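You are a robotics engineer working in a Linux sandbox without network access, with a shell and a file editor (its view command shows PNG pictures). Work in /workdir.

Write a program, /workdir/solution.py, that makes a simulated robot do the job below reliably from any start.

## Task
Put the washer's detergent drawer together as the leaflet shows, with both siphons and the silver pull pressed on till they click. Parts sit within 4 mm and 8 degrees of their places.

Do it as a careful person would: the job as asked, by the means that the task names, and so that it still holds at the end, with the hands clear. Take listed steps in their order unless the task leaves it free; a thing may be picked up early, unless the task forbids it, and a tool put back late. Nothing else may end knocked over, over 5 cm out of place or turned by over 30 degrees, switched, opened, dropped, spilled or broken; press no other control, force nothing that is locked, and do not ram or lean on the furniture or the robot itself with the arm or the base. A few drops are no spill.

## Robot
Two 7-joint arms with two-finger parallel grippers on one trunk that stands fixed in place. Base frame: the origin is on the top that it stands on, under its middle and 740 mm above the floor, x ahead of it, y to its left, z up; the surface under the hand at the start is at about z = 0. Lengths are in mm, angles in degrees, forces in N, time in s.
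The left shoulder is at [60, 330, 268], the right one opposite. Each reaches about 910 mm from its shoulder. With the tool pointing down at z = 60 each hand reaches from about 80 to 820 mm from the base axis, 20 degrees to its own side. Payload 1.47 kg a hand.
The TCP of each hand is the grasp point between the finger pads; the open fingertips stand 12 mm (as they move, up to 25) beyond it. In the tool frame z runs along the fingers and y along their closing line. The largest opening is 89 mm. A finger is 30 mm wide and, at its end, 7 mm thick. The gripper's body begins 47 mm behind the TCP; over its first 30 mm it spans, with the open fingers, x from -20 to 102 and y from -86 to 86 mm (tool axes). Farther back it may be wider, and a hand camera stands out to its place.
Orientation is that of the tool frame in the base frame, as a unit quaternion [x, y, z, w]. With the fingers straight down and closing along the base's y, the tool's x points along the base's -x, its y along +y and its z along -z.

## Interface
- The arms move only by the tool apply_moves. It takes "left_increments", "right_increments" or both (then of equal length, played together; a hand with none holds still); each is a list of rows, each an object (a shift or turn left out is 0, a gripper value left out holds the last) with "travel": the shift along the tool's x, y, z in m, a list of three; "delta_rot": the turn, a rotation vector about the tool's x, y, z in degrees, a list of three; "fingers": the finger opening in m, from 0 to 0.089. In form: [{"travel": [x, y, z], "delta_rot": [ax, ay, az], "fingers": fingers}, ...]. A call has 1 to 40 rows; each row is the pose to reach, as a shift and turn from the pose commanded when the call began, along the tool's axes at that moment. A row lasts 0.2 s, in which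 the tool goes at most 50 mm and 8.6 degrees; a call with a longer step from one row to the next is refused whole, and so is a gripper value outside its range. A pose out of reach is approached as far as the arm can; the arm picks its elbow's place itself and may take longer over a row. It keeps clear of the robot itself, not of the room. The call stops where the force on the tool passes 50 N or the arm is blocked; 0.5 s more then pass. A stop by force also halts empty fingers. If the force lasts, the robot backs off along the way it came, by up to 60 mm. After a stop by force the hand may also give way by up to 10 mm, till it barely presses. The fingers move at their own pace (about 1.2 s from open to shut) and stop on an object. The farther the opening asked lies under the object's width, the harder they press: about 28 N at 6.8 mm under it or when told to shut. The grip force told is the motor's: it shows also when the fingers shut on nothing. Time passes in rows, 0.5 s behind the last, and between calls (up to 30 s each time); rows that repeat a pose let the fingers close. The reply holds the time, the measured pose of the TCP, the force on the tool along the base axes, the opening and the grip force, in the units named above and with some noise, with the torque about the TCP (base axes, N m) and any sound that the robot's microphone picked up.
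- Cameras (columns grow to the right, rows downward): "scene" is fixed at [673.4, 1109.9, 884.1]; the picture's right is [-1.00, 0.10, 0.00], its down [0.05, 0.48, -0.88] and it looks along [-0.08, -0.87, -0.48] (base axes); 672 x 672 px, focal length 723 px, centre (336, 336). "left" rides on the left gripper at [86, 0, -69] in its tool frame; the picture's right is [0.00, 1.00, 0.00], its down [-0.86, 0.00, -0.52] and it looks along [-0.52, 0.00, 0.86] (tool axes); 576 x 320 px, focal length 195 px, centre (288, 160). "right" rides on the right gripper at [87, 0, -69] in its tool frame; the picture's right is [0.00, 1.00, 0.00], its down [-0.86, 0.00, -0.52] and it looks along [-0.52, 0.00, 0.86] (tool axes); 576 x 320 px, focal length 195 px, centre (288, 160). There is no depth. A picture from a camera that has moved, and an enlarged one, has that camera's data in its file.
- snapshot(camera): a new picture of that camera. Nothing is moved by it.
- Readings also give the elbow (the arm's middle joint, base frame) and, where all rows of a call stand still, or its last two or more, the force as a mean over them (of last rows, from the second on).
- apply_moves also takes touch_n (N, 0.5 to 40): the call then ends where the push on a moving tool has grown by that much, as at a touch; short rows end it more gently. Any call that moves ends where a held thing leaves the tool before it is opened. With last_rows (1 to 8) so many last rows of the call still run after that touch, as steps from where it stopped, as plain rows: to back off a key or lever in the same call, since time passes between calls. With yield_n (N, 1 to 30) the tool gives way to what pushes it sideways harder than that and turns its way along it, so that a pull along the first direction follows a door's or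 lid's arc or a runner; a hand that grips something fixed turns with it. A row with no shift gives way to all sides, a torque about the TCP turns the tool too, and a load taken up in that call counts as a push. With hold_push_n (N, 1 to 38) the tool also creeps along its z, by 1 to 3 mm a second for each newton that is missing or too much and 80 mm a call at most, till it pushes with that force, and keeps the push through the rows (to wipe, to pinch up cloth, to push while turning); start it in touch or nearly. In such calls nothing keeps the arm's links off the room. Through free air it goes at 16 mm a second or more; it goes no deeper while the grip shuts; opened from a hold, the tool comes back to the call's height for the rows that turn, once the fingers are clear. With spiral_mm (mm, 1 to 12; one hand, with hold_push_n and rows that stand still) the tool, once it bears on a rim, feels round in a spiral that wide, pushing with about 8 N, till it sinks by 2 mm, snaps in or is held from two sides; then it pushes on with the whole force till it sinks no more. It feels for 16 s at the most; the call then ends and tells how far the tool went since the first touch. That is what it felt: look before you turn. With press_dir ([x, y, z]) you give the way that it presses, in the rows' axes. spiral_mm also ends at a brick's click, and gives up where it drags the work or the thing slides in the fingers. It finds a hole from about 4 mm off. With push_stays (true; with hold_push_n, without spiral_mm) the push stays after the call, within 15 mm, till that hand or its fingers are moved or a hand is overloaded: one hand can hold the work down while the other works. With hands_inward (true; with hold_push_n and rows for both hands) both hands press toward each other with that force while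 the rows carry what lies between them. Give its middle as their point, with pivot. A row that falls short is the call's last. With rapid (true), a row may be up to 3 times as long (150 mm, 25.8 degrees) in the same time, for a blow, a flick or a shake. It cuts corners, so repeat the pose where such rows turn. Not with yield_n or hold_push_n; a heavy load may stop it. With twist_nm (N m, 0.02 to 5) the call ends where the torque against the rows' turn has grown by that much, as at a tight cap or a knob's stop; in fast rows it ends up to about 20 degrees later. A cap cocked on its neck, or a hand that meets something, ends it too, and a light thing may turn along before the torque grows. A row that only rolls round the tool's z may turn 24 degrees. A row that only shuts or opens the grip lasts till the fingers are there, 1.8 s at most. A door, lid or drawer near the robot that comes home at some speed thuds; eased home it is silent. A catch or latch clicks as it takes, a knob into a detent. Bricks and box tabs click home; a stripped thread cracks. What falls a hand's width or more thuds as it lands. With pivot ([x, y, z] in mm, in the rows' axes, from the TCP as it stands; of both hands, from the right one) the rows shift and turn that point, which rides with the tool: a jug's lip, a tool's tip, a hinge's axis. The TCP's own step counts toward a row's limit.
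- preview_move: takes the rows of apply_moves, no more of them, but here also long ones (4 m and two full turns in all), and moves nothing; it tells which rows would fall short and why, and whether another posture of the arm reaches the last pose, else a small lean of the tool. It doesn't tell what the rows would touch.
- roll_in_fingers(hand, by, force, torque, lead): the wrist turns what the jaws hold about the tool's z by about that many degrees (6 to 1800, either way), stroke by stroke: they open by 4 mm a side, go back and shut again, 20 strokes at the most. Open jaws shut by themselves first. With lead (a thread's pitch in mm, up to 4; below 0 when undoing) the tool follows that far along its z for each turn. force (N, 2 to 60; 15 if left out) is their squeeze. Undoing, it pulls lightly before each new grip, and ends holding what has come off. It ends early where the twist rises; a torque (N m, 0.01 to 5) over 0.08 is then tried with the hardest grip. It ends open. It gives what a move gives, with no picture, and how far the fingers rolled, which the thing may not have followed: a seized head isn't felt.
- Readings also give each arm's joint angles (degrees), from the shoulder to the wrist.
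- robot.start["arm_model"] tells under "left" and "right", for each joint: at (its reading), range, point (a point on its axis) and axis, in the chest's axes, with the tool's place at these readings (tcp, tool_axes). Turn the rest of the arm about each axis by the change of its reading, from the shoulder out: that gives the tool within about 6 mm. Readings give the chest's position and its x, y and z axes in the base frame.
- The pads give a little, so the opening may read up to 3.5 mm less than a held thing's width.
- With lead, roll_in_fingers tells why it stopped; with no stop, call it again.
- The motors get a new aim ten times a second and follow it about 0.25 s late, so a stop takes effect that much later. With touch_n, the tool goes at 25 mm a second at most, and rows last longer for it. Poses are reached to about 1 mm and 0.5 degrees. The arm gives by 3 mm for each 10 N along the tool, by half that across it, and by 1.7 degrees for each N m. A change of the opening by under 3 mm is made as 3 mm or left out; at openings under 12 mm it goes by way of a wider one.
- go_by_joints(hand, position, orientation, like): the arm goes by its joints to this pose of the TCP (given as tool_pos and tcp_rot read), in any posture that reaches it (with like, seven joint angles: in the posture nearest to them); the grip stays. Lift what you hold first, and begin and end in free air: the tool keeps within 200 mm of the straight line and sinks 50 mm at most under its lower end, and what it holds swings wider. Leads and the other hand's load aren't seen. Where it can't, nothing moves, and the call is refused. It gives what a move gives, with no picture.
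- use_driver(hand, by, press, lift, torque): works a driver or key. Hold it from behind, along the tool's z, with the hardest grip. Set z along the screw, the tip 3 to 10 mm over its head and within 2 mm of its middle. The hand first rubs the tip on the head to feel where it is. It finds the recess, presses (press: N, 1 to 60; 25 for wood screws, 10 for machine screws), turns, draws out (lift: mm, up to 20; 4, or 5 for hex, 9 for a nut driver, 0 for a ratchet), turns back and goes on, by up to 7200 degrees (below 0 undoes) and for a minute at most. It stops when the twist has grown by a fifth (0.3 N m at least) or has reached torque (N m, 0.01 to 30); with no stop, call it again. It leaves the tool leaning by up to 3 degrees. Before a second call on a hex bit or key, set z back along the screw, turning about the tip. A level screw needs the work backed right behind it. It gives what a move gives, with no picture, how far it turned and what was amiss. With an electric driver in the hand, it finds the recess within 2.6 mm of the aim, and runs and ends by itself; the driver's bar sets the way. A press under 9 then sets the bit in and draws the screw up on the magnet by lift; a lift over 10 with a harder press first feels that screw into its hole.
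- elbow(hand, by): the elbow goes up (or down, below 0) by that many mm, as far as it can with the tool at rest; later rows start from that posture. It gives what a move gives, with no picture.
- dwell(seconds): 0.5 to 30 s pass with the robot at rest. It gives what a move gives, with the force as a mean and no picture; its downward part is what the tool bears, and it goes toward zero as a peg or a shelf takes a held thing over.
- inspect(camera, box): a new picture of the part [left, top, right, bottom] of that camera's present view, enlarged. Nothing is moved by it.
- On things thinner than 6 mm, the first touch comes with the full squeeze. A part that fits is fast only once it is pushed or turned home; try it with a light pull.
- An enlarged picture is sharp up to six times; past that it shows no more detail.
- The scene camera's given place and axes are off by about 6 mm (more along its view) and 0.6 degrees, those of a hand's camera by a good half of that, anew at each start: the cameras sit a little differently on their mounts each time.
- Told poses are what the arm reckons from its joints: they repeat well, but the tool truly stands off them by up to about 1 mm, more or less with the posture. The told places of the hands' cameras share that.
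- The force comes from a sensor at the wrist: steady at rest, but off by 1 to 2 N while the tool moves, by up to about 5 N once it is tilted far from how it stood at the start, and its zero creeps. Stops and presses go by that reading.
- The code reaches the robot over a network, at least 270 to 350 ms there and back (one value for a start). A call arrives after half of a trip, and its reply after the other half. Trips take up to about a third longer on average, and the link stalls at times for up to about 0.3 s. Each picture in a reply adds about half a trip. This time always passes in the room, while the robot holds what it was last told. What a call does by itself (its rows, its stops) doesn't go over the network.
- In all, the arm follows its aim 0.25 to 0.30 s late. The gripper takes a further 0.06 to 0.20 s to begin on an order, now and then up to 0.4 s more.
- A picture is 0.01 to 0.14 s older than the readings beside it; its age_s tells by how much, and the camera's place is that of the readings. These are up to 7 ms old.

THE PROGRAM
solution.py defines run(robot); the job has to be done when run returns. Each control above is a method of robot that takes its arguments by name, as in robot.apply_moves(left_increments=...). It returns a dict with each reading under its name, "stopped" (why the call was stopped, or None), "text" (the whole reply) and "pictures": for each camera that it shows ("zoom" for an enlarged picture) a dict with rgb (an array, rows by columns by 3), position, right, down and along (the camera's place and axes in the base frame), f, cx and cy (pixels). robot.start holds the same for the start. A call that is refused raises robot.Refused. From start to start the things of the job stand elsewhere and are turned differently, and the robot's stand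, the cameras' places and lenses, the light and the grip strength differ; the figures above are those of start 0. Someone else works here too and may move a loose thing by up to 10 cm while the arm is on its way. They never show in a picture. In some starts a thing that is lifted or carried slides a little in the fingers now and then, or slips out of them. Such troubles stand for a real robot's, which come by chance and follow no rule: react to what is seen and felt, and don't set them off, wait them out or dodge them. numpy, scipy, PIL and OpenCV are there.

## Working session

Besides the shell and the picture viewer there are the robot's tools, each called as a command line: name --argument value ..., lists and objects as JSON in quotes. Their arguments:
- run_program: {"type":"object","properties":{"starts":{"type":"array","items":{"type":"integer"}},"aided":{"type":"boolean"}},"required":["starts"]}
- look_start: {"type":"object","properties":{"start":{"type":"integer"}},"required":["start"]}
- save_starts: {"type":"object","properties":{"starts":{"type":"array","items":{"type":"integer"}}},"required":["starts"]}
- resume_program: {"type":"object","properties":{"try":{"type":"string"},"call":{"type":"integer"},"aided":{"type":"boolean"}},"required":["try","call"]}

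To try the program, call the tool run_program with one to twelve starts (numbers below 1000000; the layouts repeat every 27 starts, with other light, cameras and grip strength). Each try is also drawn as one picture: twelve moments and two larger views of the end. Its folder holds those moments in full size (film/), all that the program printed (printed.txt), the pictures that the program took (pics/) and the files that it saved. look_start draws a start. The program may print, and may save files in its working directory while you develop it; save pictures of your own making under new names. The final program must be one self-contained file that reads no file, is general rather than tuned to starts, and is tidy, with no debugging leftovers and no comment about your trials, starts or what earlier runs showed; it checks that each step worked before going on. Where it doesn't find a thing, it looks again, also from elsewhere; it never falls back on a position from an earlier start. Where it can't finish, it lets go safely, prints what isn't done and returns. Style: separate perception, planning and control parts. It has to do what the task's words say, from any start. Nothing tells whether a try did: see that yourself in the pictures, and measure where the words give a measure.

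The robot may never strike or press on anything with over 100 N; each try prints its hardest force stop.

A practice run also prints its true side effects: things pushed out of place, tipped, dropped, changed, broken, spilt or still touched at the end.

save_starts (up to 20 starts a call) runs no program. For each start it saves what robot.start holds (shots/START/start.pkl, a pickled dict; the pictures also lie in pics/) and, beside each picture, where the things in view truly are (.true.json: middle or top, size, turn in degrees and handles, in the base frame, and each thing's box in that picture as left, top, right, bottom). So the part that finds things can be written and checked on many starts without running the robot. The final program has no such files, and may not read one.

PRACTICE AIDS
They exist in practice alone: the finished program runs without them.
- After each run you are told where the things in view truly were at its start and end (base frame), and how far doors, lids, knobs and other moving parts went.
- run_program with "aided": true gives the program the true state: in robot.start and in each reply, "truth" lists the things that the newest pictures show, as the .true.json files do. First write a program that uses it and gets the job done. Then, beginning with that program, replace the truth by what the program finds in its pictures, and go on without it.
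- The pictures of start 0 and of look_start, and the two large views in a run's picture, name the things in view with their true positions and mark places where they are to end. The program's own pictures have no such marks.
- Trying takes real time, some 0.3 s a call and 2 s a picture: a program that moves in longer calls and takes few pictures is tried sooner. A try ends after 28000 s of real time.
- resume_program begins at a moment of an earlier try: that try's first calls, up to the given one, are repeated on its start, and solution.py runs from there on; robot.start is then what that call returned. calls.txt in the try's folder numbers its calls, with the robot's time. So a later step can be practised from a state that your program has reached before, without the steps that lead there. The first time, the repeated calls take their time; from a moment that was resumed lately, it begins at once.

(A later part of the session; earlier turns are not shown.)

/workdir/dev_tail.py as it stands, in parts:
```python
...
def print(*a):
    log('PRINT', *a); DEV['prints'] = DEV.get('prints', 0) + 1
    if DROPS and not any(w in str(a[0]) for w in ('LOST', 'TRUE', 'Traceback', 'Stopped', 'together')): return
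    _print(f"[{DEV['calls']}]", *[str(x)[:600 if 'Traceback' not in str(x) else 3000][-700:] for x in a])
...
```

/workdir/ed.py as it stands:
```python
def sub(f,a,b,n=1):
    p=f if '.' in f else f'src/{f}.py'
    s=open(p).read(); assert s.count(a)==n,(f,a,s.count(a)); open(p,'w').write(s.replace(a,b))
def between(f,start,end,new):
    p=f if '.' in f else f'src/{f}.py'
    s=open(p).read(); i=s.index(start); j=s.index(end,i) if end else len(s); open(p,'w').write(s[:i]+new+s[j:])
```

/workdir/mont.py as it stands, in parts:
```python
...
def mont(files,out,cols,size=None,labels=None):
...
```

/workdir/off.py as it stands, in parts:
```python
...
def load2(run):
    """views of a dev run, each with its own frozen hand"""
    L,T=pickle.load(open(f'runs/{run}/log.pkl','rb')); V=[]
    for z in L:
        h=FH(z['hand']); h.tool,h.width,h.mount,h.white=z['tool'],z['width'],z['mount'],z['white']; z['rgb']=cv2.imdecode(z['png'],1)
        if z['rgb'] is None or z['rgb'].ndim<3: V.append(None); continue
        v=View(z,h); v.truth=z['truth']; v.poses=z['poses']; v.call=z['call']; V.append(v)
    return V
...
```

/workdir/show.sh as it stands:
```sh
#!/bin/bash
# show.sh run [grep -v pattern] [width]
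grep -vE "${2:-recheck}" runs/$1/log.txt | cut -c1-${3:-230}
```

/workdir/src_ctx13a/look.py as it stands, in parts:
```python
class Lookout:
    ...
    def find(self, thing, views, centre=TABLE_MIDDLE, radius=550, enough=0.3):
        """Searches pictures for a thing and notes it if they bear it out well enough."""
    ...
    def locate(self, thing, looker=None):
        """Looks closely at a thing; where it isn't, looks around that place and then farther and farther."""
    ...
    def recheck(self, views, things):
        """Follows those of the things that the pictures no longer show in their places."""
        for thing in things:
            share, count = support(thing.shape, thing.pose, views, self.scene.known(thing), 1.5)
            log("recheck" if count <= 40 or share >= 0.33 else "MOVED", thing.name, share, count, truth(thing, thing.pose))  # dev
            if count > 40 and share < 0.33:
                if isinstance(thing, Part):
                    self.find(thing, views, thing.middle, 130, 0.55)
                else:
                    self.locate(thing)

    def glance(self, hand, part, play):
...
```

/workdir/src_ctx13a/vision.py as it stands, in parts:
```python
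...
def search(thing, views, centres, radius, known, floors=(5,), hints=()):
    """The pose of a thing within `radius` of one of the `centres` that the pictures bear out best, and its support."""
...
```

View /workdir/pics/m.png

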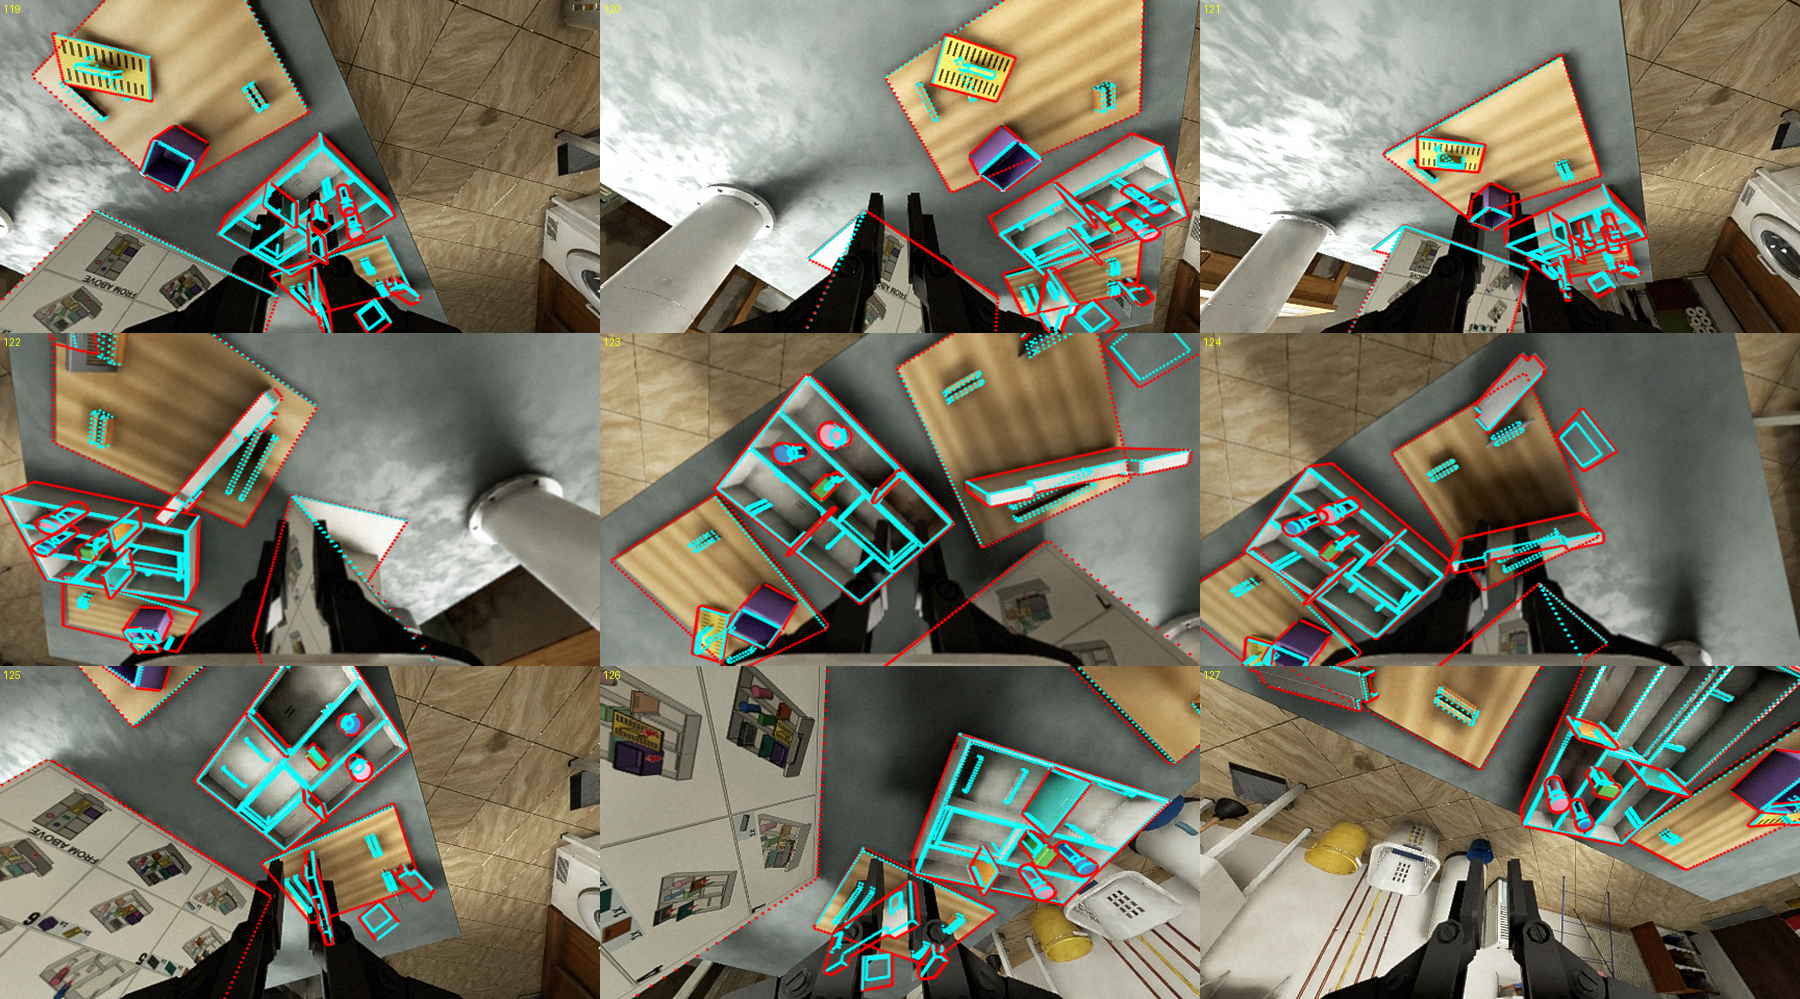

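```bash
cd /workdir && ./show.sh 042_start2024 '^$' 200 | grep -n -i -E "silver" | head -40; grep -h MOVED runs/042_start*/printed.txt | cut -c1-170 | head -70
```

```text
22:[51 v21 127s] find silver pull 240 0.27 [1.04 1.03 1.02 1.00] |T d=[-38.2 195.4 0.9] tilt 4/0 dyaw 74.9
23:[51 v21 127s] find silver pull 280 0.46 [1.38 1.37 1.35 1.33] |T d=[ 65.5 -154.1 -9.5] tilt 51/0 dyaw -15.7
25:[68 v29 187s] find silver pull 38 0.40 [1.25 1.20 1.17 1.13] |T d=[ 73.8 -181.7 -4.1] tilt 90/0 dyaw -13.7
26:[74 v32 198s] find silver pull 170 0.60 [1.73 1.73 1.45 1.36] |T d=[ 0.6 -0.5 -0.5] tilt 4/0 dyaw -0.3
27:[81 v35 216s] find silver pull 38 0.67 [2.30 2.29 2.29 2.29] |T d=[ 0.5 1.1 -0.4] tilt 1/0 dyaw 0.7
45:[102 v47 248s] MOVED silver pull 0.32 123.50 |T d=[ 0.5 1.1 -0.4] tilt 1/0 dyaw 0.7
46:[102 v47 248s] find silver pull 130 0.56 [1.39 1.35 1.24 1.20] |T d=[-3.3 -3.9 0.1] tilt 7/0 dyaw -1.0
89:[153 v61 350s] recheck silver pull 0.61 150.00 |T d=[-3.3 -3.9 0.1] tilt 7/0 dyaw -1.0
131:[204 v75 449s] recheck silver pull 0.63 150.00 |T d=[-3.3 -3.9 0.1] tilt 7/0 dyaw -1.0
161:[245 v88 521s] recheck silver pull 0.64 150.00 |T d=[-3.3 -3.9 0.1] tilt 7/0 dyaw -1.0
191:[281 v101 584s] MOVED silver pull 0.33 279.00 |T d=[-3.3 -3.9 0.1] tilt 7/0 dyaw -1.0
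192:[281 v101 584s] find silver pull 130 0.59 [1.49 1.49 1.49 1.49] |T d=[-1.6 3.6 1.6] tilt 3/0 dyaw 1.5
254:[704 v276 1519s] recheck silver pull 0.63 267.00 |T d=[-1.6 3.6 1.6] tilt 3/0 dyaw 1.5
282:[742 v289 1583s] recheck silver pull 0.34 154.50 |T d=[-1.6 3.6 1.6] tilt 3/0 dyaw 1.5
309:[778 v302 1640s] recheck silver pull 0.34 154.50 |T d=[-1.6 3.6 1.6] tilt 3/0 dyaw 1.5
335:[818 v315 1710s] recheck silver pull 0.56 309.50 |T d=[-1.6 3.6 1.6] tilt 3/0 dyaw 1.5
368:[882 v337 1824s] recheck silver pull 0.49 296.00 |T d=[-1.6 3.6 1.6] tilt 3/0 dyaw 1.5
370:[890 v342 1835s] CHECKPOINT silver pull real 2564s
371:[899 v345 1855s] find silver pull 38 0.73 [2.44 2.44 2.44 2.43] |T d=[ 0.6 2. -0.4] tilt 3/0 dyaw 1.4
378:[905 v348 1864s] confirm silver pull 0.68 [ 0.24 -0.1 0.45 -0.19 -0.01 -0.29] |T d=[0.8 2. 0.1] tilt 3/0 dyaw 1.1
393:[927 v354 1904s] glance silver pull 0.85 [ 0.15 0.75 2.2 -0.84 -0.09 0.14] |T d=[-0.6 0.6 2.2] tilt 2/2 dyaw -0.1
402:[935 v356 1917s] glance silver pull 0.84 [ 0.56 0.88 2.58 -0.7 0.52 0.22] |T d=[-0.7 0.6 2.3] tilt 1/2 dyaw 0.8
403:[935 v356 1917s] CHECK silver pull True [1.27 2.61 0.90]
414:[946 v360 1938s] FINAL silver pull True 0.78 [0.11 0.37 0.44]
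416:[947 v360 1945s] PRINT TRUE worst 2.0 mm silver pull, 2 deg; off: [] real 2687s
```

```bash
cd /workdir && export OMP_NUM_THREADS=1 OPENBLAS_NUM_THREADS=1 && cat show.sh; for r in runs/042_start* runs/036_start* ; do ./show.sh ${r#runs/} '^$' 150 2>/dev/null | grep -A1 MOVED | grep -v '^--' | grep -E "MOVED|find" | sed "s/^/${r#runs/} /"; done | head -120
```

```text
#!/bin/bash
# show.sh run [grep -v pattern] [width]
grep -vE "${2:-recheck}" runs/$1/log.txt | cut -c1-${3:-230}
042_start2012 [515 v180 989s] MOVED shell 0.30 627.50 |T d=[ 1.1 -1.6 1.3] tilt 0/0 dyaw -0.1
042_start2012 [523 v183 1008s] find shell 130 0.49 [1.47 1.47 0.87 0.86] |T d=[-0.7 -0.4 0. ] tilt 0/0 dyaw -0.5
042_start2024 [93 v42 231s] MOVED shell 0.29 907.50 |T d=[-1. -0.8 -0. ] tilt 0/0 dyaw -0.1
042_start2024 [100 v45 248s] find shell 130 0.63 [2.33 2.33 1.58 1.29] |T d=[-1.2 -0.5 -0. ] tilt 0/0 dyaw -0.1
042_start2024 [102 v47 248s] MOVED dark sieve 0.32 112.50 |T d=[ 1.1 0.6 -2.5] tilt 2/0 dyaw 1.2
042_start2024 [102 v47 248s] find dark sieve 130 0.77 [2.07 2.07 2.07 2.05] |T d=[-55.1 -74.6 1.9] tilt 36/0 dyaw -79.7
042_start2024 [102 v47 248s] MOVED gel cup 0.20 165.00 |T d=[-0.5 -1.5 -0.3] tilt 2/0 dyaw 1.0
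042_start2024 [102 v47 248s] find gel cup 130 0.51 [1.49 1.37 1.36 1.36] |T d=[ -8.9 -21.1 -0.6] tilt 3/0 dyaw -72.7
042_start2024 [102 v47 248s] MOVED silver pull 0.32 123.50 |T d=[ 0.5 1.1 -0.4] tilt 1/0 dyaw 0.7
042_start2024 [102 v47 248s] find silver pull 130 0.56 [1.39 1.35 1.24 1.20] |T d=[-3.3 -3.9 0.1] tilt 7/0 dyaw -1.0
042_start2024 [153 v61 350s] MOVED slotted cover 0.33 166.00 |T d=[-0.2 -1.5 -0.2] tilt 9/9 dyaw -0.2
042_start2024 [153 v61 350s] find slotted cover 130 0.34 [0.93 0.92 0.89 0.89] |T d=[-28. -32.7 15.2] tilt 17/9 dyaw -29.6
042_start2024 [281 v101 584s] MOVED dark sieve 0.12 180.00 |T d=[-55.1 -74.6 1.9] tilt 36/0 dyaw -79.7
042_start2024 [281 v101 584s] find dark sieve 130 0.46 [1.26 1.25 1.24 1.23] |T d=[-63.1 -7. -6.3] tilt 113/0 dyaw 65.0
042_start2024 [281 v101 584s] MOVED silver pull 0.33 279.00 |T d=[-3.3 -3.9 0.1] tilt 7/0 dyaw -1.0
042_start2024 [281 v101 584s] find silver pull 130 0.59 [1.49 1.49 1.49 1.49] |T d=[-1.6 3.6 1.6] tilt 3/0 dyaw 1.5
042_start2024 [742 v289 1583s] MOVED gel cup 0.33 167.00 |T d=[-0.5 -1.5 -0.3] tilt 2/0 dyaw 1.0
042_start2024 [742 v289 1583s] find gel cup 130 0.50 [1.55 1.53 1.52 1.52] |T d=[-10.2 -23.9 1.3] tilt 11/0 dyaw 6.7
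042_start2024 [874 v332 1810s] MOVED insert board 0.28 86.50 |T d=[-0.8 -1.1 -0. ] tilt 0/0 dyaw -0.1
042_start2024 [880 v335 1824s] find insert board 130 0.72 [2.43 2.43 2.22 1.39] |T d=[-0.7 -0.9 -0. ] tilt 0/0 dyaw 0.0
036_start1008 [492 v162 920s] MOVED shell 0.32 586.00 |T d=[ 0.3 0.5 -0.2] tilt 0/0 dyaw 0.6
036_start1019 [568 v192 1098s] MOVED silver pull 0.26 116.50 |T d=[ 6.2 -1.1 3.5] tilt 7/9 dyaw -0.3
036_start1019 [568 v192 1098s] find silver pull 130 0.73 [1.54 1.41 1.40 1.40] |T d=[ 16.9 -77.8 3.2] tilt 21/9 dyaw -148.1
036_start1022 [599 v201 1066s] MOVED shell 0.26 504.50 |T d=[0. 0.4 0.2] tilt 0/0 dyaw 0.1
036_start1022 [606 v204 1080s] find shell 130 0.77 [2.27 2.27 1.39 1.27] |T d=[ 1.3 -0.3 -0. ] tilt 0/0 dyaw -0.1
```

```bash
cd /workdir && export OMP_NUM_THREADS=1 OPENBLAS_NUM_THREADS=1 && cat > t93.py <<'E'
exec(open('off.py').read())
V=load2('042_start2024')
ims=[]
for i in (46,47,48,122,123,124):
    ims.append(Image.fromarray(cv2.resize(V[i].rgb,None,fx=2,fy=2,interpolation=cv2.INTER_CUBIC)))
mont(ims,'pics/m.png',2,900,[46,47,48,122,123,124])
E
python t93.py; sed -n 1,200p src/grasp.py
```

```text
HANDOVER = 7.0  # what passing a part to the other hand costs, against steep tools, tight berths and strained postures


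@dataclass
class Grip:
    """A way to hold a part: the tool's pose in the part's frame, and the faces between the pads."""
    hold: np.ndarray
    pinch: Pinch
    cost: float = 0.0
    skims: bool = False  # the part is so flat that the fingertips have to feel for what it lies on
    plays: tuple = (8, 5, 3)  # how far each finger may stand off the part before it closes
    skew: np.ndarray = field(default_factory=pose)  # how the closing fingers turn the part, in its own frame
    mishaps: int = 0

    @property
    def width(self):
        return self.pinch.width

    @property
    def kind(self):
        return self.hold[:3, :3].round(2).tobytes(), self.pinch

    def opening(self, play):
        return round(np.clip(self.width + 2 * play, NARROW, FULL_OPENING))


@dataclass
class Goal:
    """A pose for a part, and the heights over it from which the part may be let go."""
    pose: np.ndarray
    cost: float = 0.0
    drops: tuple = (0,)


@dataclass
class Berth:
    """Where the tool stands to take a part, to let it go or to push it."""
    tool: np.ndarray
    opening: float
    cost: float
    goal: Goal = None
    drop: float = 0.0
    posture: np.ndarray = None


@dataclass
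class Transfer:
    """How an arm takes a part, and where it leaves it unless it passes it to the other hand."""
    reach: Reach
    grip: Grip
    taking: Berth
    leaving: Berth
    cost: float


@dataclass
class Meeting:
    """Where one hand holds a part out, and where the other waits to take it in a new grip."""
    giving: Berth
    waiting: Berth
    grip: Grip
    cost: float


def cheapest(options):
    return min(filter(None, options), key=lambda option: option.cost, default=None)


def lean(grip, at):
    """How far the tool leans when it holds a part that is in this pose."""
    return angle(at[:3, :3] @ grip.hold[:3, 2], -Z)


def finger_axes(part, pinch):
    """The tool's axes, in the part's frame, for each way to come at a pinch from above; and how awkward that way is."""
    up, any_side = part.pose[2, :3], part.twins > 2 and not pinch.axis[2]
    spins = np.degrees(np.arctan2(-up[0], up[1])) + np.arange(0, 180, 15) if any_side else [0]
    for spin, flip in itertools.product(spins, SIDES):
        closing = flip * turn(Z, spin) @ pinch.axis
        slope = abs(up @ closing)
        for roll in np.arange(-180, 180, 7.5) if slope < (0.3 if part.twins > 2 else 0.75) else ():
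            ahead = turn(closing, roll) @ (-Y if pinch.axis[2] else -Z)
            if (tilt := angle(ahead, -up)) < 63:
                yield np.c_[cross(closing, ahead), closing, ahead], (tilt / 35) ** 2 + 6 * slope


def grips(part):
    """The ways to take hold of a part as it lies; those like ways that were tried before cost more."""
    up, found = part.pose[2, :3], []
    for pinch in part.pinches:
        tip, height = fingertip(pinch.width), up @ pinch.spot - (part.shape.skin @ up).min()
        for axes, cost in finger_axes(part, pinch):
            tool = part.pose @ pose(pinch.spot - tip * axes[:, 2], axes)
            cost += pinch.cost + 3 * sum(np.max(gap(tool, earlier)) < 25 for earlier in part.tried)
            for depth, aside in itertools.product(pinch.depths, (0, -6, 6, -11, 11)):
                overlap = 0.6 * (max(pinch.depths) - depth) + (aside / 8) ** 2
                found.append(Grip(pose(pinch.spot + axes @ (aside, 0, depth - tip), axes), pinch, cost + overlap))
            slope = up @ axes[:, 1]
            if abs(slope) < 0.4 and height - abs(slope) * pinch.width / 2 < 8:
                level = turn(unit(cross(up, axes[:, 1])), np.degrees(np.arcsin(slope))) @ axes
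                corner = np.clip(-100 * up @ level[:, 0], -15, 15), 0, tip
                hold = pose(pinch.spot + (4 - height) * up - level @ corner, level)
                found.append(Grip(hold, pinch, cost + 2, skims=True))
    return found


def fishing_grips(part):
    """Grips for a part that is hemmed in: with hardly any play, or askew so that the closing fingers turn it square."""
    found = []
    for grip, by in itertools.product(grips(part), (0, -8, 8, -16, 16, -24, 24)):
        if not by or lean(grip, part.pose) < 10:
            skew = pose(grip.pinch.spot, turn(part.pose[2, :3], by)) @ pose(-np.array(grip.pinch.spot))
            found.append(replace(grip, cost=grip.cost + abs(by) / 8, plays=(8, 5, 3, 1.5), skew=skew))
    return found


def fits(part, grip, opening):
    """Whether the fingers go round the part at this opening, and shut on the faces that they are meant for."""
    def nearest(hold, points):
        points = apply(hold, points)
        near = np.linalg.norm(points - part.shape.middle, axis=1) < part.shape.radius + 9
        return part.shape.distance(points[near]).min(initial=9)

    return (nearest(grip.hold, hand_skin(round(grip.width + 3), True)) > 0.8
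            and nearest(grip.skew @ grip.hold, hand_skin(opening)) >= min(grip.plays) / 2)


def roomiest(terrain, at, grip, suits=lambda opening: True):
    """The berth at a part's pose with the opening that leaves the fingers most room, or None if there is no room."""
    options, tool = [], at @ grip.hold
    if not (spare := terrain.leeway(apply(tool, hand_skin(round(grip.width), True)))):
        return None
    for play in grip.plays:
        opening = grip.opening(play)
        room = min(play, spare, terrain.leeway(apply(tool, hand_skin(opening))))
        if room and suits(opening):
            options.append(Berth(tool, opening, 6 / room))
            if room == play:
                break
    return cheapest(options)


def reachable(reach, berth):
    """The berth with the arm's posture, if the arm gets there straight down from above."""
    posture, cost = reach.posture(berth.tool)
    if posture is None or reach.posture(shifted(berth.tool, 80 * Z), posture)[1] > 2.5:
        return None
    return replace(berth, posture=posture, cost=berth.cost + cost)


def takings(reach, part, options, rating=lambda grip: grip.cost, per_kind=3, per_pinch=np.inf):
    """Those of the grips in which an arm can take a part as it lies, with their berths, in the order of a rating."""
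    found = collections.Counter()
    for grip in sorted((grip for grip in options if rating(grip) < np.inf), key=rating):
        if found[grip.kind] < per_kind and found[grip.pinch] < per_pinch:
            berth = roomiest(reach.terrain, part.pose @ grip.skew, grip, functools.partial(fits, part, grip))
            if berth := berth and reachable(reach, berth):
                found.update((grip.kind, grip.pinch))
                yield grip, berth


def plan_leaving(reach, grip, goals):
    """The best berth from which a part that is held in this grip comes to one of the first goals within reach."""
    def berth_at(goal):
        options = []
        for drop in goal.drops:
            if berth := roomiest(reach.terrain, shifted(goal.pose, drop * Z), grip):
                options.append(replace(berth, goal=goal, drop=drop, cost=berth.cost + goal.cost + drop / 6))
                if berth.cost <= 2:
                    break
        return options and reachable(reach, cheapest(options))

    return cheapest(itertools.islice(filter(None, map(berth_at, goals)), 16))


def loaded_skin(part, grip):
    return np.vstack([hand_skin(round(grip.width)), apply(inverse(grip.hold), part.shape.skin)])


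def seats(part):
    """The goals at which a part is fitted."""
    drops = tuple(range(0, max(int(part.lead_in) - 9, 1), 4))
    return [Goal(part.base.pose @ pose(part.seat, turn(Z, spin)), 0, drops)
            for spin in np.linspace(0, 360, part.twins, endpoint=False)]


def plan_seating(reach, part, grip):
    """The best berth at a part's seat, if the arm can carry it there in this grip."""
    berth, home = plan_leaving(reach, grip, seats(part)), reach.hand.home
    origin = reach.arm.forward(home)[0], home
    return berth if berth and reach.route(berth.tool, berth.posture, loaded_skin(part, grip), origin) else None


def awkwardness(part, grip):
    """What it costs to fit a part in this grip, with a leaning tool or a camera that sees it at a grazing angle."""
    tilt, steepness = lean(grip, np.eye(4)), 30 if part.twins > 2 or part.pose[2, 2] < 0.5 else 15
    grazing = _ramp(unit(apply(grip.hold, CAMERA[:3, 3]))[2], 0.65, 0.3)
    return grip.cost + (tilt / steepness) ** 2 + 2 * grazing if tilt < 70 else np.inf
```

View /workdir/pics/m.png

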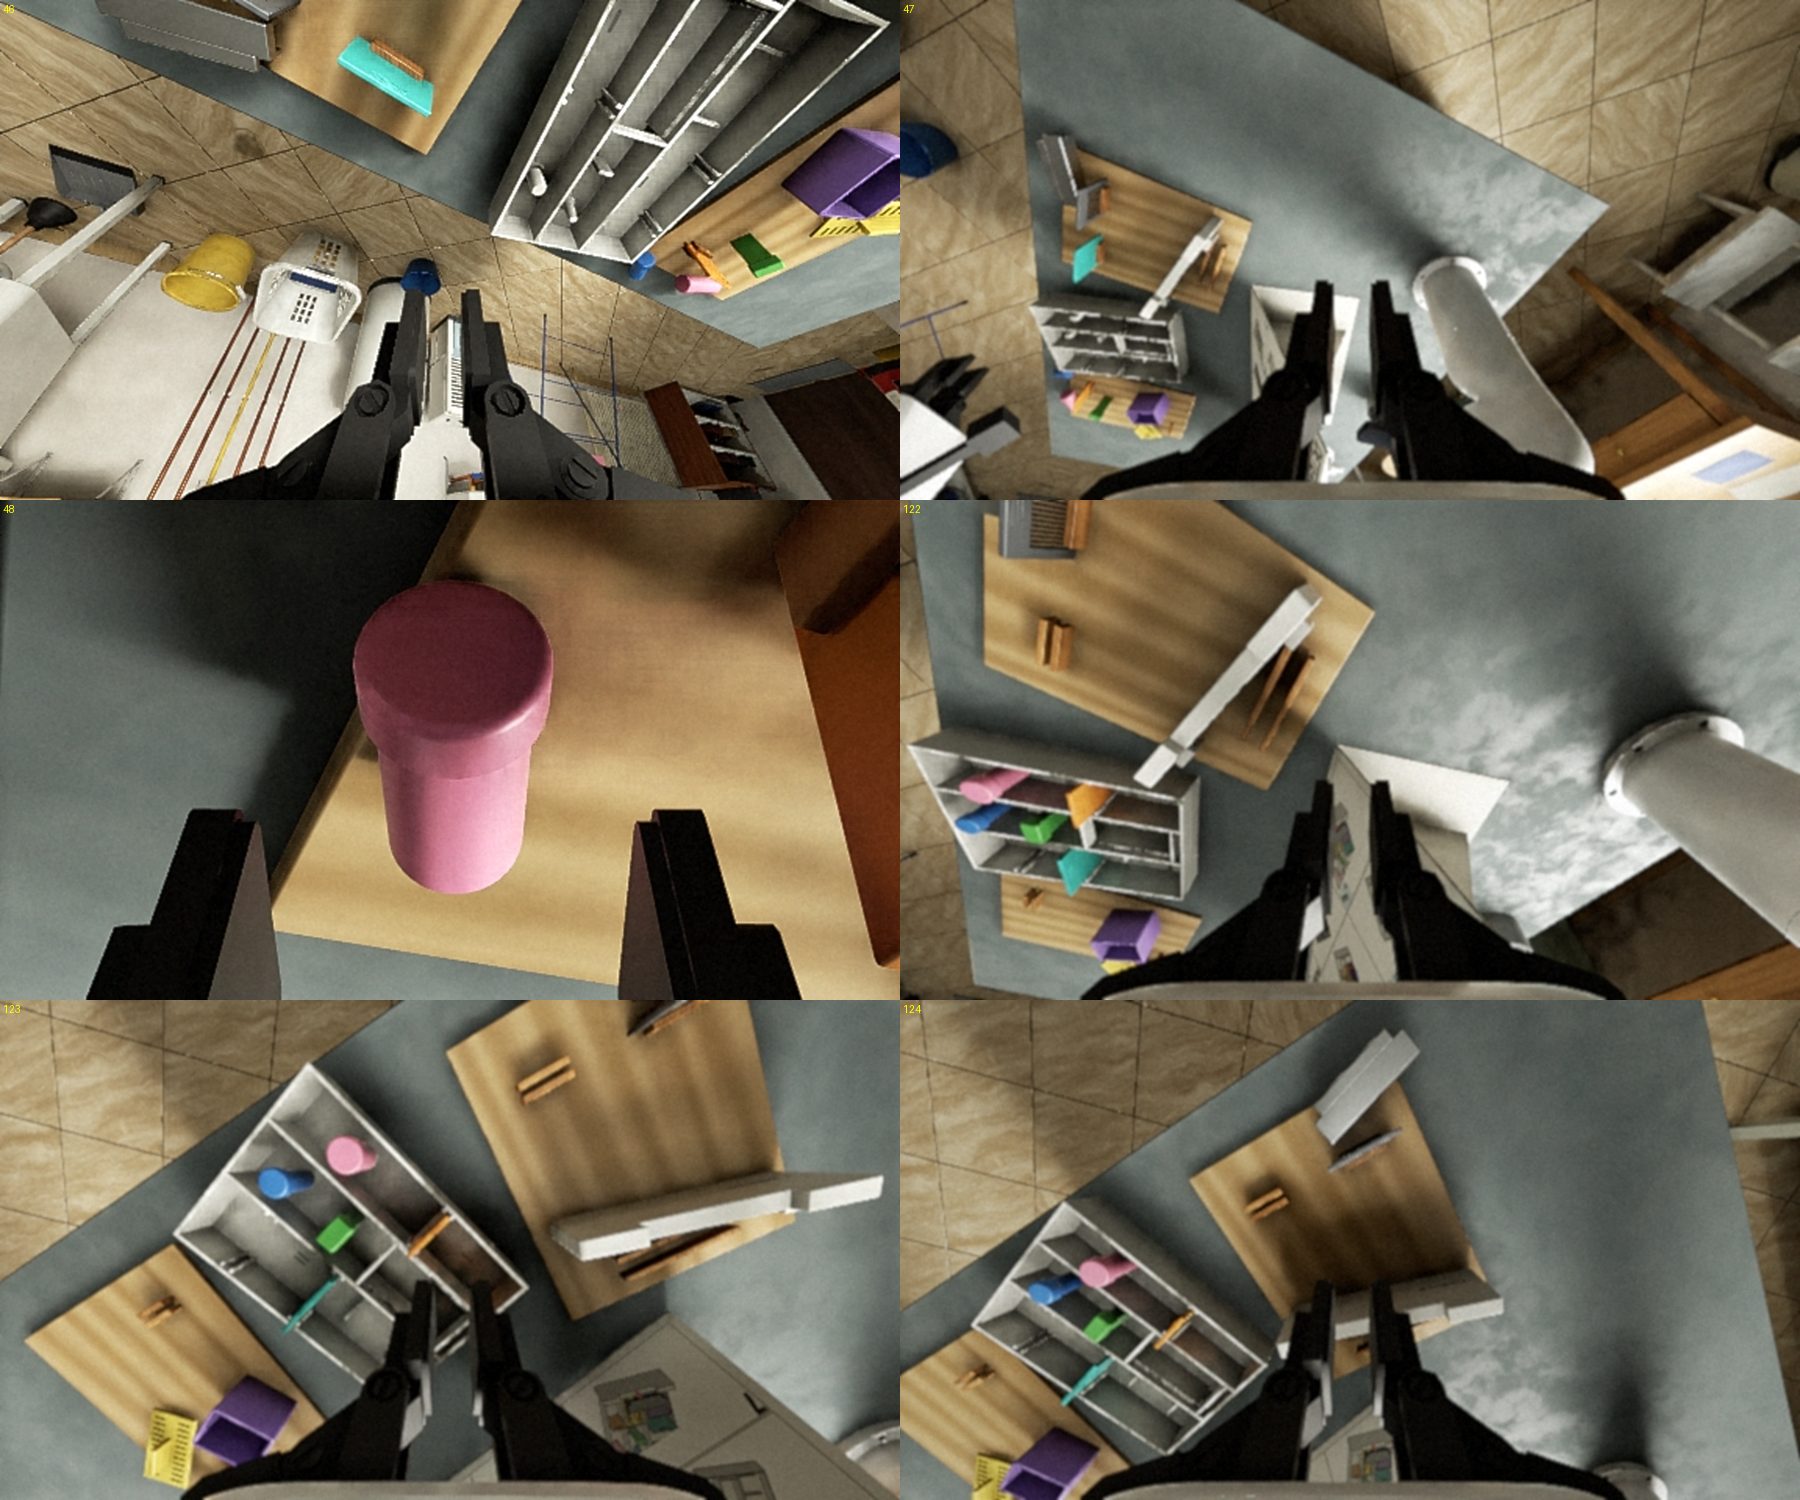

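```bash
cd /workdir && export OMP_NUM_THREADS=1 OPENBLAS_NUM_THREADS=1 && cat > e95.py <<'E'
exec(open('ed.py').read())
sub('look','''        """Follows those of the things that the pictures no longer show in their places."""''','''        """Looks anew for those of the things that the pictures no longer show in their places."""''')
sub('look','''                if isinstance(thing, Part):
                    self.find(thing, views, thing.middle, 130, 0.55)
                else:
                    self.locate(thing)
''','''                self.locate(thing)
''')
E
python e95.py; for r in runs/*/log.txt; do d=$(dirname $r); [ -f $d/log.pkl ] && grep -H "find dark sieve 38" $r; done | sed 's#runs/##; s#/log.txt:# #' | awk '{print}' > sieve_cases.txt; wc -l sieve_cases.txt; cut -c1-150 sieve_cases.txt | tail -90; du -sh runs; df -h . | tail -1
```

```text
213 sieve_cases.txt
026_start36 [553 v187 1091s] find dark sieve 38 0.76 [2.31 2.31 2.29 2.26] |T d=[ 0.7 0.9 -0.5] tilt 1/0 dyaw 0.5
026_start41 [70 v29 186s] find dark sieve 38 0.80 [2.47 2.47 2.46 2.46] |T d=[-0.3 -0.4 -0.4] tilt 0/0 dyaw 0.6
026_start41 [518 v188 976s] find dark sieve 38 0.80 [2.47 2.47 2.47 2.47] |T d=[ 0.2 -0.3 -0.5] tilt 0/0 dyaw 0.7
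026_start41 [545 v195 1018s] find dark sieve 38 0.35 [1.35 1.23 1.13 1.10] |T d=[ -3. -37.6 34.1] tilt 1/90 dyaw -82.2
026_start41 [556 v201 1038s] find dark sieve 38 0.45 [1.58 1.57 1.56 1.52] |T d=[ 14.4 -254.7 34.9] tilt 90/90 dyaw 8.3
026_start41 [591 v214 1116s] find dark sieve 38 0.43 [1.73 1.66 1.66 1.66] |T d=[ 58.3 -109.9 32.8] tilt 1/90 dyaw 7.4
026_start41 [636 v233 1217s] find dark sieve 38 0.49 [1.74 1.72 1.69 1.69] |T d=[ 55.2 335.3 27.7] tilt 28/90 dyaw 3.8
026_start41 [644 v237 1232s] find dark sieve 38 0.11 [1.16 1.08 1.08 1.06] |T d=[-13.1 -56.7 53. ] tilt 71/90 dyaw 50.6
026_start41 [655 v243 1252s] find dark sieve 38 0.66 [2.00 2.00 1.92 1.90] |T d=[-0.7 -0.9 0.8] tilt 90/90 dyaw -0.4
026_start41 [709 v257 1377s] find dark sieve 38 0.72 [2.21 2.21 2.18 2.07] |T d=[-1.4 -1. -0.5] tilt 1/0 dyaw -0.4
026_start44 [439 v154 871s] find dark sieve 38 0.78 [2.56 2.55 2.55 2.55] |T d=[-1.1 -0.4 -1.8] tilt 0/0 dyaw 0.1
026_start44 [464 v161 908s] find dark sieve 38 0.53 [1.75 1.74 1.73 1.73] |T d=[ 6.5 0.1 34.4] tilt 2/90 dyaw -82.9
026_start44 [475 v167 931s] find dark sieve 38 0.55 [1.85 1.83 1.79 1.76] |T d=[-12.3 -76.7 30.4] tilt 86/90 dyaw 76.8
026_start44 [506 v180 1000s] find dark sieve 38 0.45 [1.56 1.55 1.53 1.51] |T d=[ 6.7 -2.9 24.9] tilt 0/90 dyaw -84.6
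026_start44 [551 v199 1099s] find dark sieve 38 0.52 [1.78 1.70 1.66 1.66] |T d=[181.3 316.4 21.3] tilt 27/90 dyaw -87.1
026_start44 [560 v203 1116s] find dark sieve 38 0.51 [1.69 1.63 1.59 1.58] |T d=[ 6.7 -2.8 24.6] tilt 1/90 dyaw -85.1
026_start44 [572 v209 1138s] find dark sieve 38 0.55 [1.51 1.47 1.46 1.43] |T d=[ 4. -1.6 32.3] tilt 4/90 dyaw -87.2
026_start44 [602 v222 1196s] find dark sieve 38 0.71 [1.74 1.74 1.74 1.69] |T d=[-1.7 -0.1 0.4] tilt 90/90 dyaw 0.6
026_start44 [619 v228 1232s] find dark sieve 38 0.72 [1.70 1.70 1.68 1.61] |T d=[-1.5 -0.1 -0. ] tilt 89/90 dyaw -0.2
026_start44 [683 v244 1359s] find dark sieve 38 0.75 [2.28 2.27 2.19 2.15] |T d=[-2. -1.4 -1.2] tilt 1/1 dyaw 0.6
026_start46 [503 v172 975s] find dark sieve 38 0.71 [2.33 2.33 2.32 2.32] |T d=[-0.3 -1.4 -1.4] tilt 0/0 dyaw -0.2
026_start46 [528 v179 1011s] find dark sieve 38 0.68 [2.17 2.17 2.17 2.17] |T d=[-0.3 -2.5 -1. ] tilt 91/90 dyaw -0.7
026_start46 [576 v193 1106s] find dark sieve 38 0.79 [2.40 2.39 2.39 2.19] |T d=[-0.4 0.5 -0.9] tilt 1/0 dyaw -0.2
028_start1003 [468 v150 927s] find dark sieve 38 0.80 [2.63 2.62 2.62 2.62] |T d=[ 0.2 0.4 -0.5] tilt 1/0 dyaw 0.2
028_start1004 [287 v91 616s] find dark sieve 38 0.84 [2.78 2.78 2.78 2.78] |T d=[-0.2 1. -0.3] tilt 0/0 dyaw 0.7
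028_start1007 [330 v110 651s] find dark sieve 38 0.77 [2.39 2.39 2.39 2.39] |T d=[-0.7 -1.3 -0.3] tilt 0/0 dyaw -0.3
028_start1008 [68 v29 176s] find dark sieve 38 0.81 [2.50 2.50 2.50 2.50] |T d=[-0.5 -1.5 -0.9] tilt 0/0 dyaw 0.3
028_start1008 [335 v107 670s] find dark sieve 38 0.78 [2.54 2.54 2.54 2.54] |T d=[-0.8 -1.3 -1.1] tilt 0/0 dyaw -0.0
029_start14 [617 v203 1185s] find dark sieve 38 0.81 [2.50 2.50 2.50 2.50] |T d=[-1.1 0.5 -0.3] tilt 0/0 dyaw 0.5
029_start14 [667 v217 1273s] find dark sieve 38 0.72 [2.27 2.27 2.27 2.27] |T d=[-0.1 0.6 1.1] tilt 90/90 dyaw 0.7
029_start14 [721 v231 1380s] find dark sieve 38 0.69 [2.17 2.17 2.17 2.07] |T d=[ 0.2 -1. 0. ] tilt 1/0 dyaw -0.2
035_start1004 [297 v91 626s] find dark sieve 38 0.85 [2.77 2.76 2.76 2.76] |T d=[-0.3 0.8 -0.3] tilt 0/0 dyaw 0.7
035_start1004 [321 v98 664s] find dark sieve 38 0.59 [1.41 1.39 1.39 1.39] |T d=[ 1.9 254.7 2.8] tilt 7/179 dyaw -1.9
035_start1004 [334 v104 688s] find dark sieve 38 0.41 [1.50 1.46 1.46 1.45] |T d=[103.9 13. -4.7] tilt 84/179 dyaw -74.5
035_start1004 [361 v116 748s] find dark sieve 38 0.76 [2.53 2.53 2.53 2.53] |T d=[-0.3 1.4 -0.2] tilt 1/179 dyaw -0.1
035_start1004 [410 v130 848s] find dark sieve 38 0.74 [2.51 2.49 2.49 2.49] |T d=[-0.2 1.6 -1.1] tilt 0/0 dyaw -0.2
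035_start1011 [294 v101 571s] find dark sieve 38 0.84 [2.71 2.71 2.71 2.71] |T d=[-0.6 0.6 -1.4] tilt 0/0 dyaw 0.6
035_start1011 [315 v108 601s] find dark sieve 38 0.87 [2.58 2.58 2.58 2.58] |T d=[-0.3 0.6 -1. ] tilt 4/4 dyaw 0.4
035_start1011 [352 v119 668s] find dark sieve 38 0.76 [2.59 2.59 2.59 2.58] |T d=[-0.6 0.5 -0.7] tilt 1/1 dyaw -0.3
035_start1015 [63 v24 181s] find dark sieve 38 0.81 [2.46 2.46 2.46 2.46] |T d=[-0.5 -0.5 -0.1] tilt 0/0 dyaw -0.2
035_start1015 [297 v96 617s] find dark sieve 38 0.84 [2.52 2.52 2.52 2.52] |T d=[-0.3 0.2 0.2] tilt 1/0 dyaw -0.1
035_start1015 [328 v105 668s] find dark sieve 38 0.81 [2.60 2.60 2.44 2.38] |T d=[ 1.1 0.5 -0.2] tilt 1/0 dyaw 0.4
035_start1019 [280 v91 563s] find dark sieve 38 0.78 [2.48 2.47 2.47 2.47] |T d=[-0.6 -0. -1.5] tilt 1/0 dyaw 0.3
035_start1019 [314 v100 621s] find dark sieve 38 0.80 [2.62 2.62 2.62 2.62] |T d=[ 0. -0.3 -1. ] tilt 1/0 dyaw 0.1
035_start1022 [279 v91 524s] find dark sieve 38 0.86 [2.72 2.72 2.72 2.72] |T d=[ 1.2 -0.4 -0.7] tilt 1/0 dyaw 0.4
035_start1022 [303 v98 559s] find dark sieve 38 0.76 [2.41 2.41 2.41 2.41] |T d=[ 0.9 -0.1 -0.2] tilt 92/90 dyaw -0.6
035_start1022 [359 v112 666s] find dark sieve 38 0.82 [2.67 2.67 2.67 2.67] |T d=[ 1.7 -0.1 -0.7] tilt 0/0 dyaw -0.4
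035_start1024 [295 v94 644s] find dark sieve 38 0.79 [2.50 2.49 2.48 2.48] |T d=[-1.9 0.4 -1. ] tilt 0/0 dyaw -0.4
035_start1024 [319 v101 683s] find dark sieve 38 0.69 [2.04 2.03 2.03 2.02] |T d=[-1.5 0.3 -0.3] tilt 91/90 dyaw -0.2
035_start1024 [376 v115 805s] find dark sieve 38 0.79 [2.54 2.54 2.54 2.39] |T d=[-0.6 0.5 -1.2] tilt 0/0 dyaw -0.7
036_start1004 [364 v115 772s] find dark sieve 38 0.82 [2.74 2.74 2.74 2.74] |T d=[-0.1 0.8 -0.2] tilt 0/0 dyaw 0.6
036_start1008 [69 v29 180s] find dark sieve 38 0.82 [2.53 2.53 2.53 2.53] |T d=[-0.5 -1.5 -0.8] tilt 0/0 dyaw 0.2
036_start1008 [344 v114 681s] find dark sieve 38 0.84 [2.64 2.63 2.63 2.63] |T d=[-0.5 -1.1 -0.4] tilt 0/0 dyaw 0.2
036_start1019 [313 v107 634s] find dark sieve 38 0.75 [2.42 2.41 2.41 2.41] |T d=[-0.2 0.2 0.1] tilt 1/0 dyaw 0.2
036_start1022 [414 v141 765s] find dark sieve 38 0.85 [2.59 2.59 2.59 2.59] |T d=[ 0.8 -0.2 -0.9] tilt 0/0 dyaw -0.1
039_start1033 [351 v119 702s] find dark sieve 38 0.75 [2.47 2.47 2.47 2.46] |T d=[ 0.9 -0. 0.1] tilt 1/0 dyaw -0.4
039_start1035 [76 v34 197s] find dark sieve 38 0.81 [2.47 2.46 2.46 2.46] |T d=[ 1.3 -0.7 -0.9] tilt 0/0 dyaw 0.3
039_start1035 [348 v117 732s] find dark sieve 38 0.78 [2.52 2.52 2.52 2.52] |T d=[ 0.9 -0.9 -1.1] tilt 0/0 dyaw -0.1
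039_start1038 [319 v116 589s] find dark sieve 38 0.81 [2.68 2.68 2.68 2.67] |T d=[-0.2 -0.4 -0.7] tilt 0/0 dyaw 1.1
039_start1039 [458 v154 910s] find dark sieve 38 0.80 [2.57 2.57 2.57 2.57] |T d=[-1.4 -0.5 -0.5] tilt 0/0 dyaw -0.0
042_start2000 [297 v94 643s] find dark sieve 38 0.81 [2.51 2.51 2.51 2.50] |T d=[-1.2 -0.4 -1.1] tilt 1/0 dyaw 0.4
042_start2003 [287 v91 596s] find dark sieve 38 0.86 [2.77 2.77 2.76 2.76] |T d=[ 1.1 -0.3 -1. ] tilt 0/0 dyaw 0.5
042_start2006 [284 v94 614s] find dark sieve 38 0.82 [2.66 2.66 2.66 2.66] |T d=[ 0.1 0.4 -1.2] tilt 0/0 dyaw -0.1
042_start2009 [338 v112 658s] find dark sieve 38 0.83 [2.61 2.61 2.61 2.61] |T d=[-1.2 -0. -1. ] tilt 0/0 dyaw 0.1
042_start2012 [80 v35 227s] find dark sieve 38 0.83 [2.52 2.51 2.51 2.51] |T d=[ 0.5 -1. 0.1] tilt 0/0 dyaw 0.4
042_start2012 [306 v107 624s] find dark sieve 38 0.82 [2.49 2.49 2.49 2.48] |T d=[ 0.8 -0.8 -0.3] tilt 1/0 dyaw 0.1
042_start2012 [324 v113 652s] find dark sieve 38 0.80 [2.31 2.31 2.31 2.31] |T d=[ 0.8 -1.3 -0. ] tilt 5/4 dyaw 0.3
042_start2012 [363 v124 729s] find dark sieve 38 0.73 [2.49 2.49 2.49 2.49] |T d=[-0.7 -0.6 -1.4] tilt 0/0 dyaw -0.2
042_start2015 [314 v105 643s] find dark sieve 38 0.82 [2.56 2.54 2.54 2.53] |T d=[-1. -1.4 -0.9] tilt 1/0 dyaw 0.1
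042_start2018 [381 v126 790s] find dark sieve 38 0.78 [2.43 2.43 2.43 2.43] |T d=[-1. -0.3 -1.5] tilt 0/0 dyaw -0.2
042_start2021 [306 v106 592s] find dark sieve 38 0.82 [2.67 2.66 2.66 2.66] |T d=[-0. 0.1 -1.2] tilt 0/0 dyaw 0.3
042_start2024 [318 v112 656s] find dark sieve 38 0.52 [1.96 1.95 1.95 1.90] |T d=[-54.1 -53.8 -1.7] tilt 3/0 dyaw -89.5
042_start2024 [330 v118 680s] find dark sieve 38 0.46 [1.83 1.81 1.77 1.73] |T d=[-74.9 -49.5 -1.6] tilt 11/0 dyaw -89.7
042_start2024 [361 v130 751s] find dark sieve 38 0.39 [1.40 1.40 1.39 1.39] |T d=[73.9 58.6 -9.4] tilt 12/0 dyaw 0.0
042_start2024 [404 v148 851s] find dark sieve 38 0.60 [1.80 1.73 1.71 1.69] |T d=[ 63. 556.6 -2.7] tilt 90/0 dyaw -88.2
042_start2024 [413 v151 870s] find dark sieve 38 0.51 [1.72 1.70 1.70 1.69] |T d=[-86.7 -60.2 1.7] tilt 88/0 dyaw -10.5
042_start2024 [429 v157 906s] find dark sieve 38 0.37 [1.24 1.22 1.22 1.14] |T d=[-132.5 -59. 6. ] tilt 94/0 dyaw -26.8
042_start2024 [459 v169 978s] find dark sieve 38 0.40 [1.40 1.38 1.33 1.29] |T d=[-73.2 -48.3 -6.3] tilt 18/0 dyaw -86.4
042_start2024 [501 v187 1070s] find dark sieve 38 0.45 [1.46 1.45 1.40 1.36] |T d=[ 68.1 548.6 2.1] tilt 67/0 dyaw 46.7
042_start2024 [508 v190 1083s] find dark sieve 38 0.36 [1.25 1.25 1.21 1.21] |T d=[-13.6 -61.5 -0.4] tilt 69/0 dyaw 60.2
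042_start2024 [520 v196 1104s] find dark sieve 38 0.49 [1.68 1.65 1.64 1.60] |T d=[-23.4 -52.5 -7.3] tilt 11/0 dyaw -89.0
042_start2024 [550 v208 1174s] find dark sieve 38 0.46 [1.67 1.67 1.67 1.66] |T d=[72.3 56.8 -1.6] tilt 102/0 dyaw -62.1
042_start2024 [592 v226 1274s] find dark sieve 38 0.37 [1.55 1.55 1.53 1.53] |T d=[-44.2 -50.9 2.4] tilt 6/0 dyaw -89.1
042_start2024 [598 v229 1284s] find dark sieve 38 0.48 [1.92 1.87 1.80 1.79] |T d=[-60. -53.5 -1.6] tilt 4/0 dyaw -89.3
042_start2024 [611 v235 1306s] find dark sieve 38 0.44 [1.58 1.57 1.57 1.57] |T d=[-98.2 -50.1 -6.9] tilt 92/0 dyaw -8.1
042_start2024 [641 v247 1380s] find dark sieve 38 0.37 [1.36 1.29 1.29 1.26] |T d=[-49.6 -48. -3.5] tilt 22/0 dyaw -85.2
042_start2024 [683 v265 1482s] find dark sieve 38 0.36 [1.23 1.21 1.20 1.19] |T d=[-61.9 -60.3 -0.5] tilt 21/0 dyaw 87.2
042_start2024 [690 v268 1497s] find dark sieve 38 0.49 [1.61 1.60 1.58 1.54] |T d=[-59. -45.5 -2.9] tilt 22/0 dyaw 88.2
042_start2024 [702 v274 1519s] find dark sieve 38 0.71 [2.27 2.27 2.27 2.27] |T d=[ 0.2 0.1 -1.8] tilt 1/0 dyaw 0.6
042_start2026 [283 v91 551s] find dark sieve 38 0.81 [2.74 2.74 2.74 2.74] |T d=[ 1.7 -2. -0.4] tilt 1/0 dyaw -0.2
18G	runs
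/dev/vda        252G   20G   63G  24% /
```

```bash
cd /workdir && cat > t94.py <<'E'
import re,glob,collections,numpy as np
D=collections.defaultdict(list)
for f in sorted(glob.glob('runs/*/log.txt')):
    n=int(f[5:8]) if f[5:8].isdigit() else 0
    if n<20: continue
    for l in open(f):
        m=re.search(r'find (.+?) 38 (-?[\d.]+) \[([\d.-]+).*\|T d=\[(.*?)\] tilt (\d+)/(\d+)',l)
        if m:
            d=np.linalg.norm([float(x) for x in m[4].split()])
            D[m[1]].append((float(m[2]),d<7,f[5:-8],float(m[3]),d))
for k,v in D.items():
    t=sorted(x[0] for x in v if x[1]); f=sorted((x[0] for x in v if not x[1]),reverse=True)
    print(k,len(t),'true low',t[:10],'|',len(f),'false high',f[:10])
print([x for x in D['dark sieve'] if x[1] and x[0]<0.68])
for k,v in D.items(): print(k,[(x[0],x[2],round(x[4])) for x in v if not x[1] and x[0]>0.52])
E
python t94.py
```

```text
silver pull 141 true low [0.58, 0.59, 0.6, 0.6, 0.61, 0.61, 0.64, 0.64, 0.64, 0.64] | 54 false high [0.76, 0.64, 0.62, 0.61, 0.61, 0.61, 0.6, 0.59, 0.57, 0.56]
pink siphon 101 true low [0.58, 0.65, 0.69, 0.7, 0.7, 0.72, 0.72, 0.72, 0.73, 0.73] | 4 false high [0.3, 0.28, 0.25, 0.09]
blue siphon 134 true low [0.63, 0.68, 0.69, 0.69, 0.69, 0.71, 0.72, 0.73, 0.73, 0.73] | 1 false high [0.42]
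release catch 97 true low [0.7, 0.7, 0.7, 0.71, 0.72, 0.73, 0.73, 0.73, 0.73, 0.74] | 15 false high [0.53, 0.33, 0.07, -0.07, -0.11, -0.12, -0.12, -0.13, -0.13, -0.13]
orange flap 107 true low [0.66, 0.68, 0.69, 0.69, 0.7, 0.7, 0.71, 0.71, 0.71, 0.72] | 3 false high [0.27, 0.14, 0.12]
teal flap 122 true low [0.64, 0.66, 0.67, 0.7, 0.72, 0.72, 0.73, 0.74, 0.75, 0.75] | 1 false high [0.37]
dark sieve 125 true low [0.59, 0.6, 0.66, 0.67, 0.68, 0.69, 0.69, 0.69, 0.69, 0.71] | 33 false high [0.6, 0.59, 0.55, 0.55, 0.53, 0.53, 0.52, 0.52, 0.51, 0.51]
slotted cover 110 true low [0.59, 0.65, 0.7, 0.7, 0.7, 0.71, 0.72, 0.72, 0.72, 0.73] | 2 false high [0.14, 0.08]
gel cup 94 true low [0.66, 0.67, 0.67, 0.69, 0.7, 0.7, 0.71, 0.71, 0.72, 0.72] | 2 false high [-0.01, -0.03]
front panel 117 true low [0.58, 0.59, 0.62, 0.63, 0.64, 0.64, 0.64, 0.64, 0.65, 0.66] | 50 false high [0.69, 0.66, 0.62, 0.37, 0.36, 0.36, 0.36, 0.36, 0.35, 0.35]
[(0.67, np.True_, '022_start26', 2.2, np.float64(2.3259406699226015)), (0.59, np.True_, '026_start27', 1.74, np.float64(3.0298514815086235)), (0.6, np.True_, '026_start27', 1.88, np.float64(2.716615541441225)), (0.66, np.True_, '026_start41', 2.0, np.float64(1.392838827718412))]
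silver pull [(0.56, '025_start47', 1142), (0.76, '025_start47', 1101), (0.55, '025_start47', 1115), (0.62, '025_start47', 1107), (0.59, '025_start47', 1122), (0.57, '025_start47', 1116), (0.61, '025_start47', 1121), (0.61, '025_start47', 1118), (0.54, '025_start47', 1108), (0.61, '025_start47', 1113), (0.6, '025_start47', 1112), (0.53, '025_start47', 1111), (0.53, '025_start47', 1112), (0.64, '036_start1008', 9)]
pink siphon []
blue siphon []
release catch [(0.53, '026_start36', 13)]
orange flap []
teal flap []
dark sieve [(0.53, '026_start27', 397), (0.53, '026_start44', 35), (0.55, '026_start44', 83), (0.55, '026_start44', 33), (0.59, '035_start1004', 255), (0.6, '042_start2024', 560)]
slotted cover []
gel cup []
front panel [(0.62, '026_start29', 7), (0.66, '026_start33', 1111), (0.69, '041_start1039', 8)]
```

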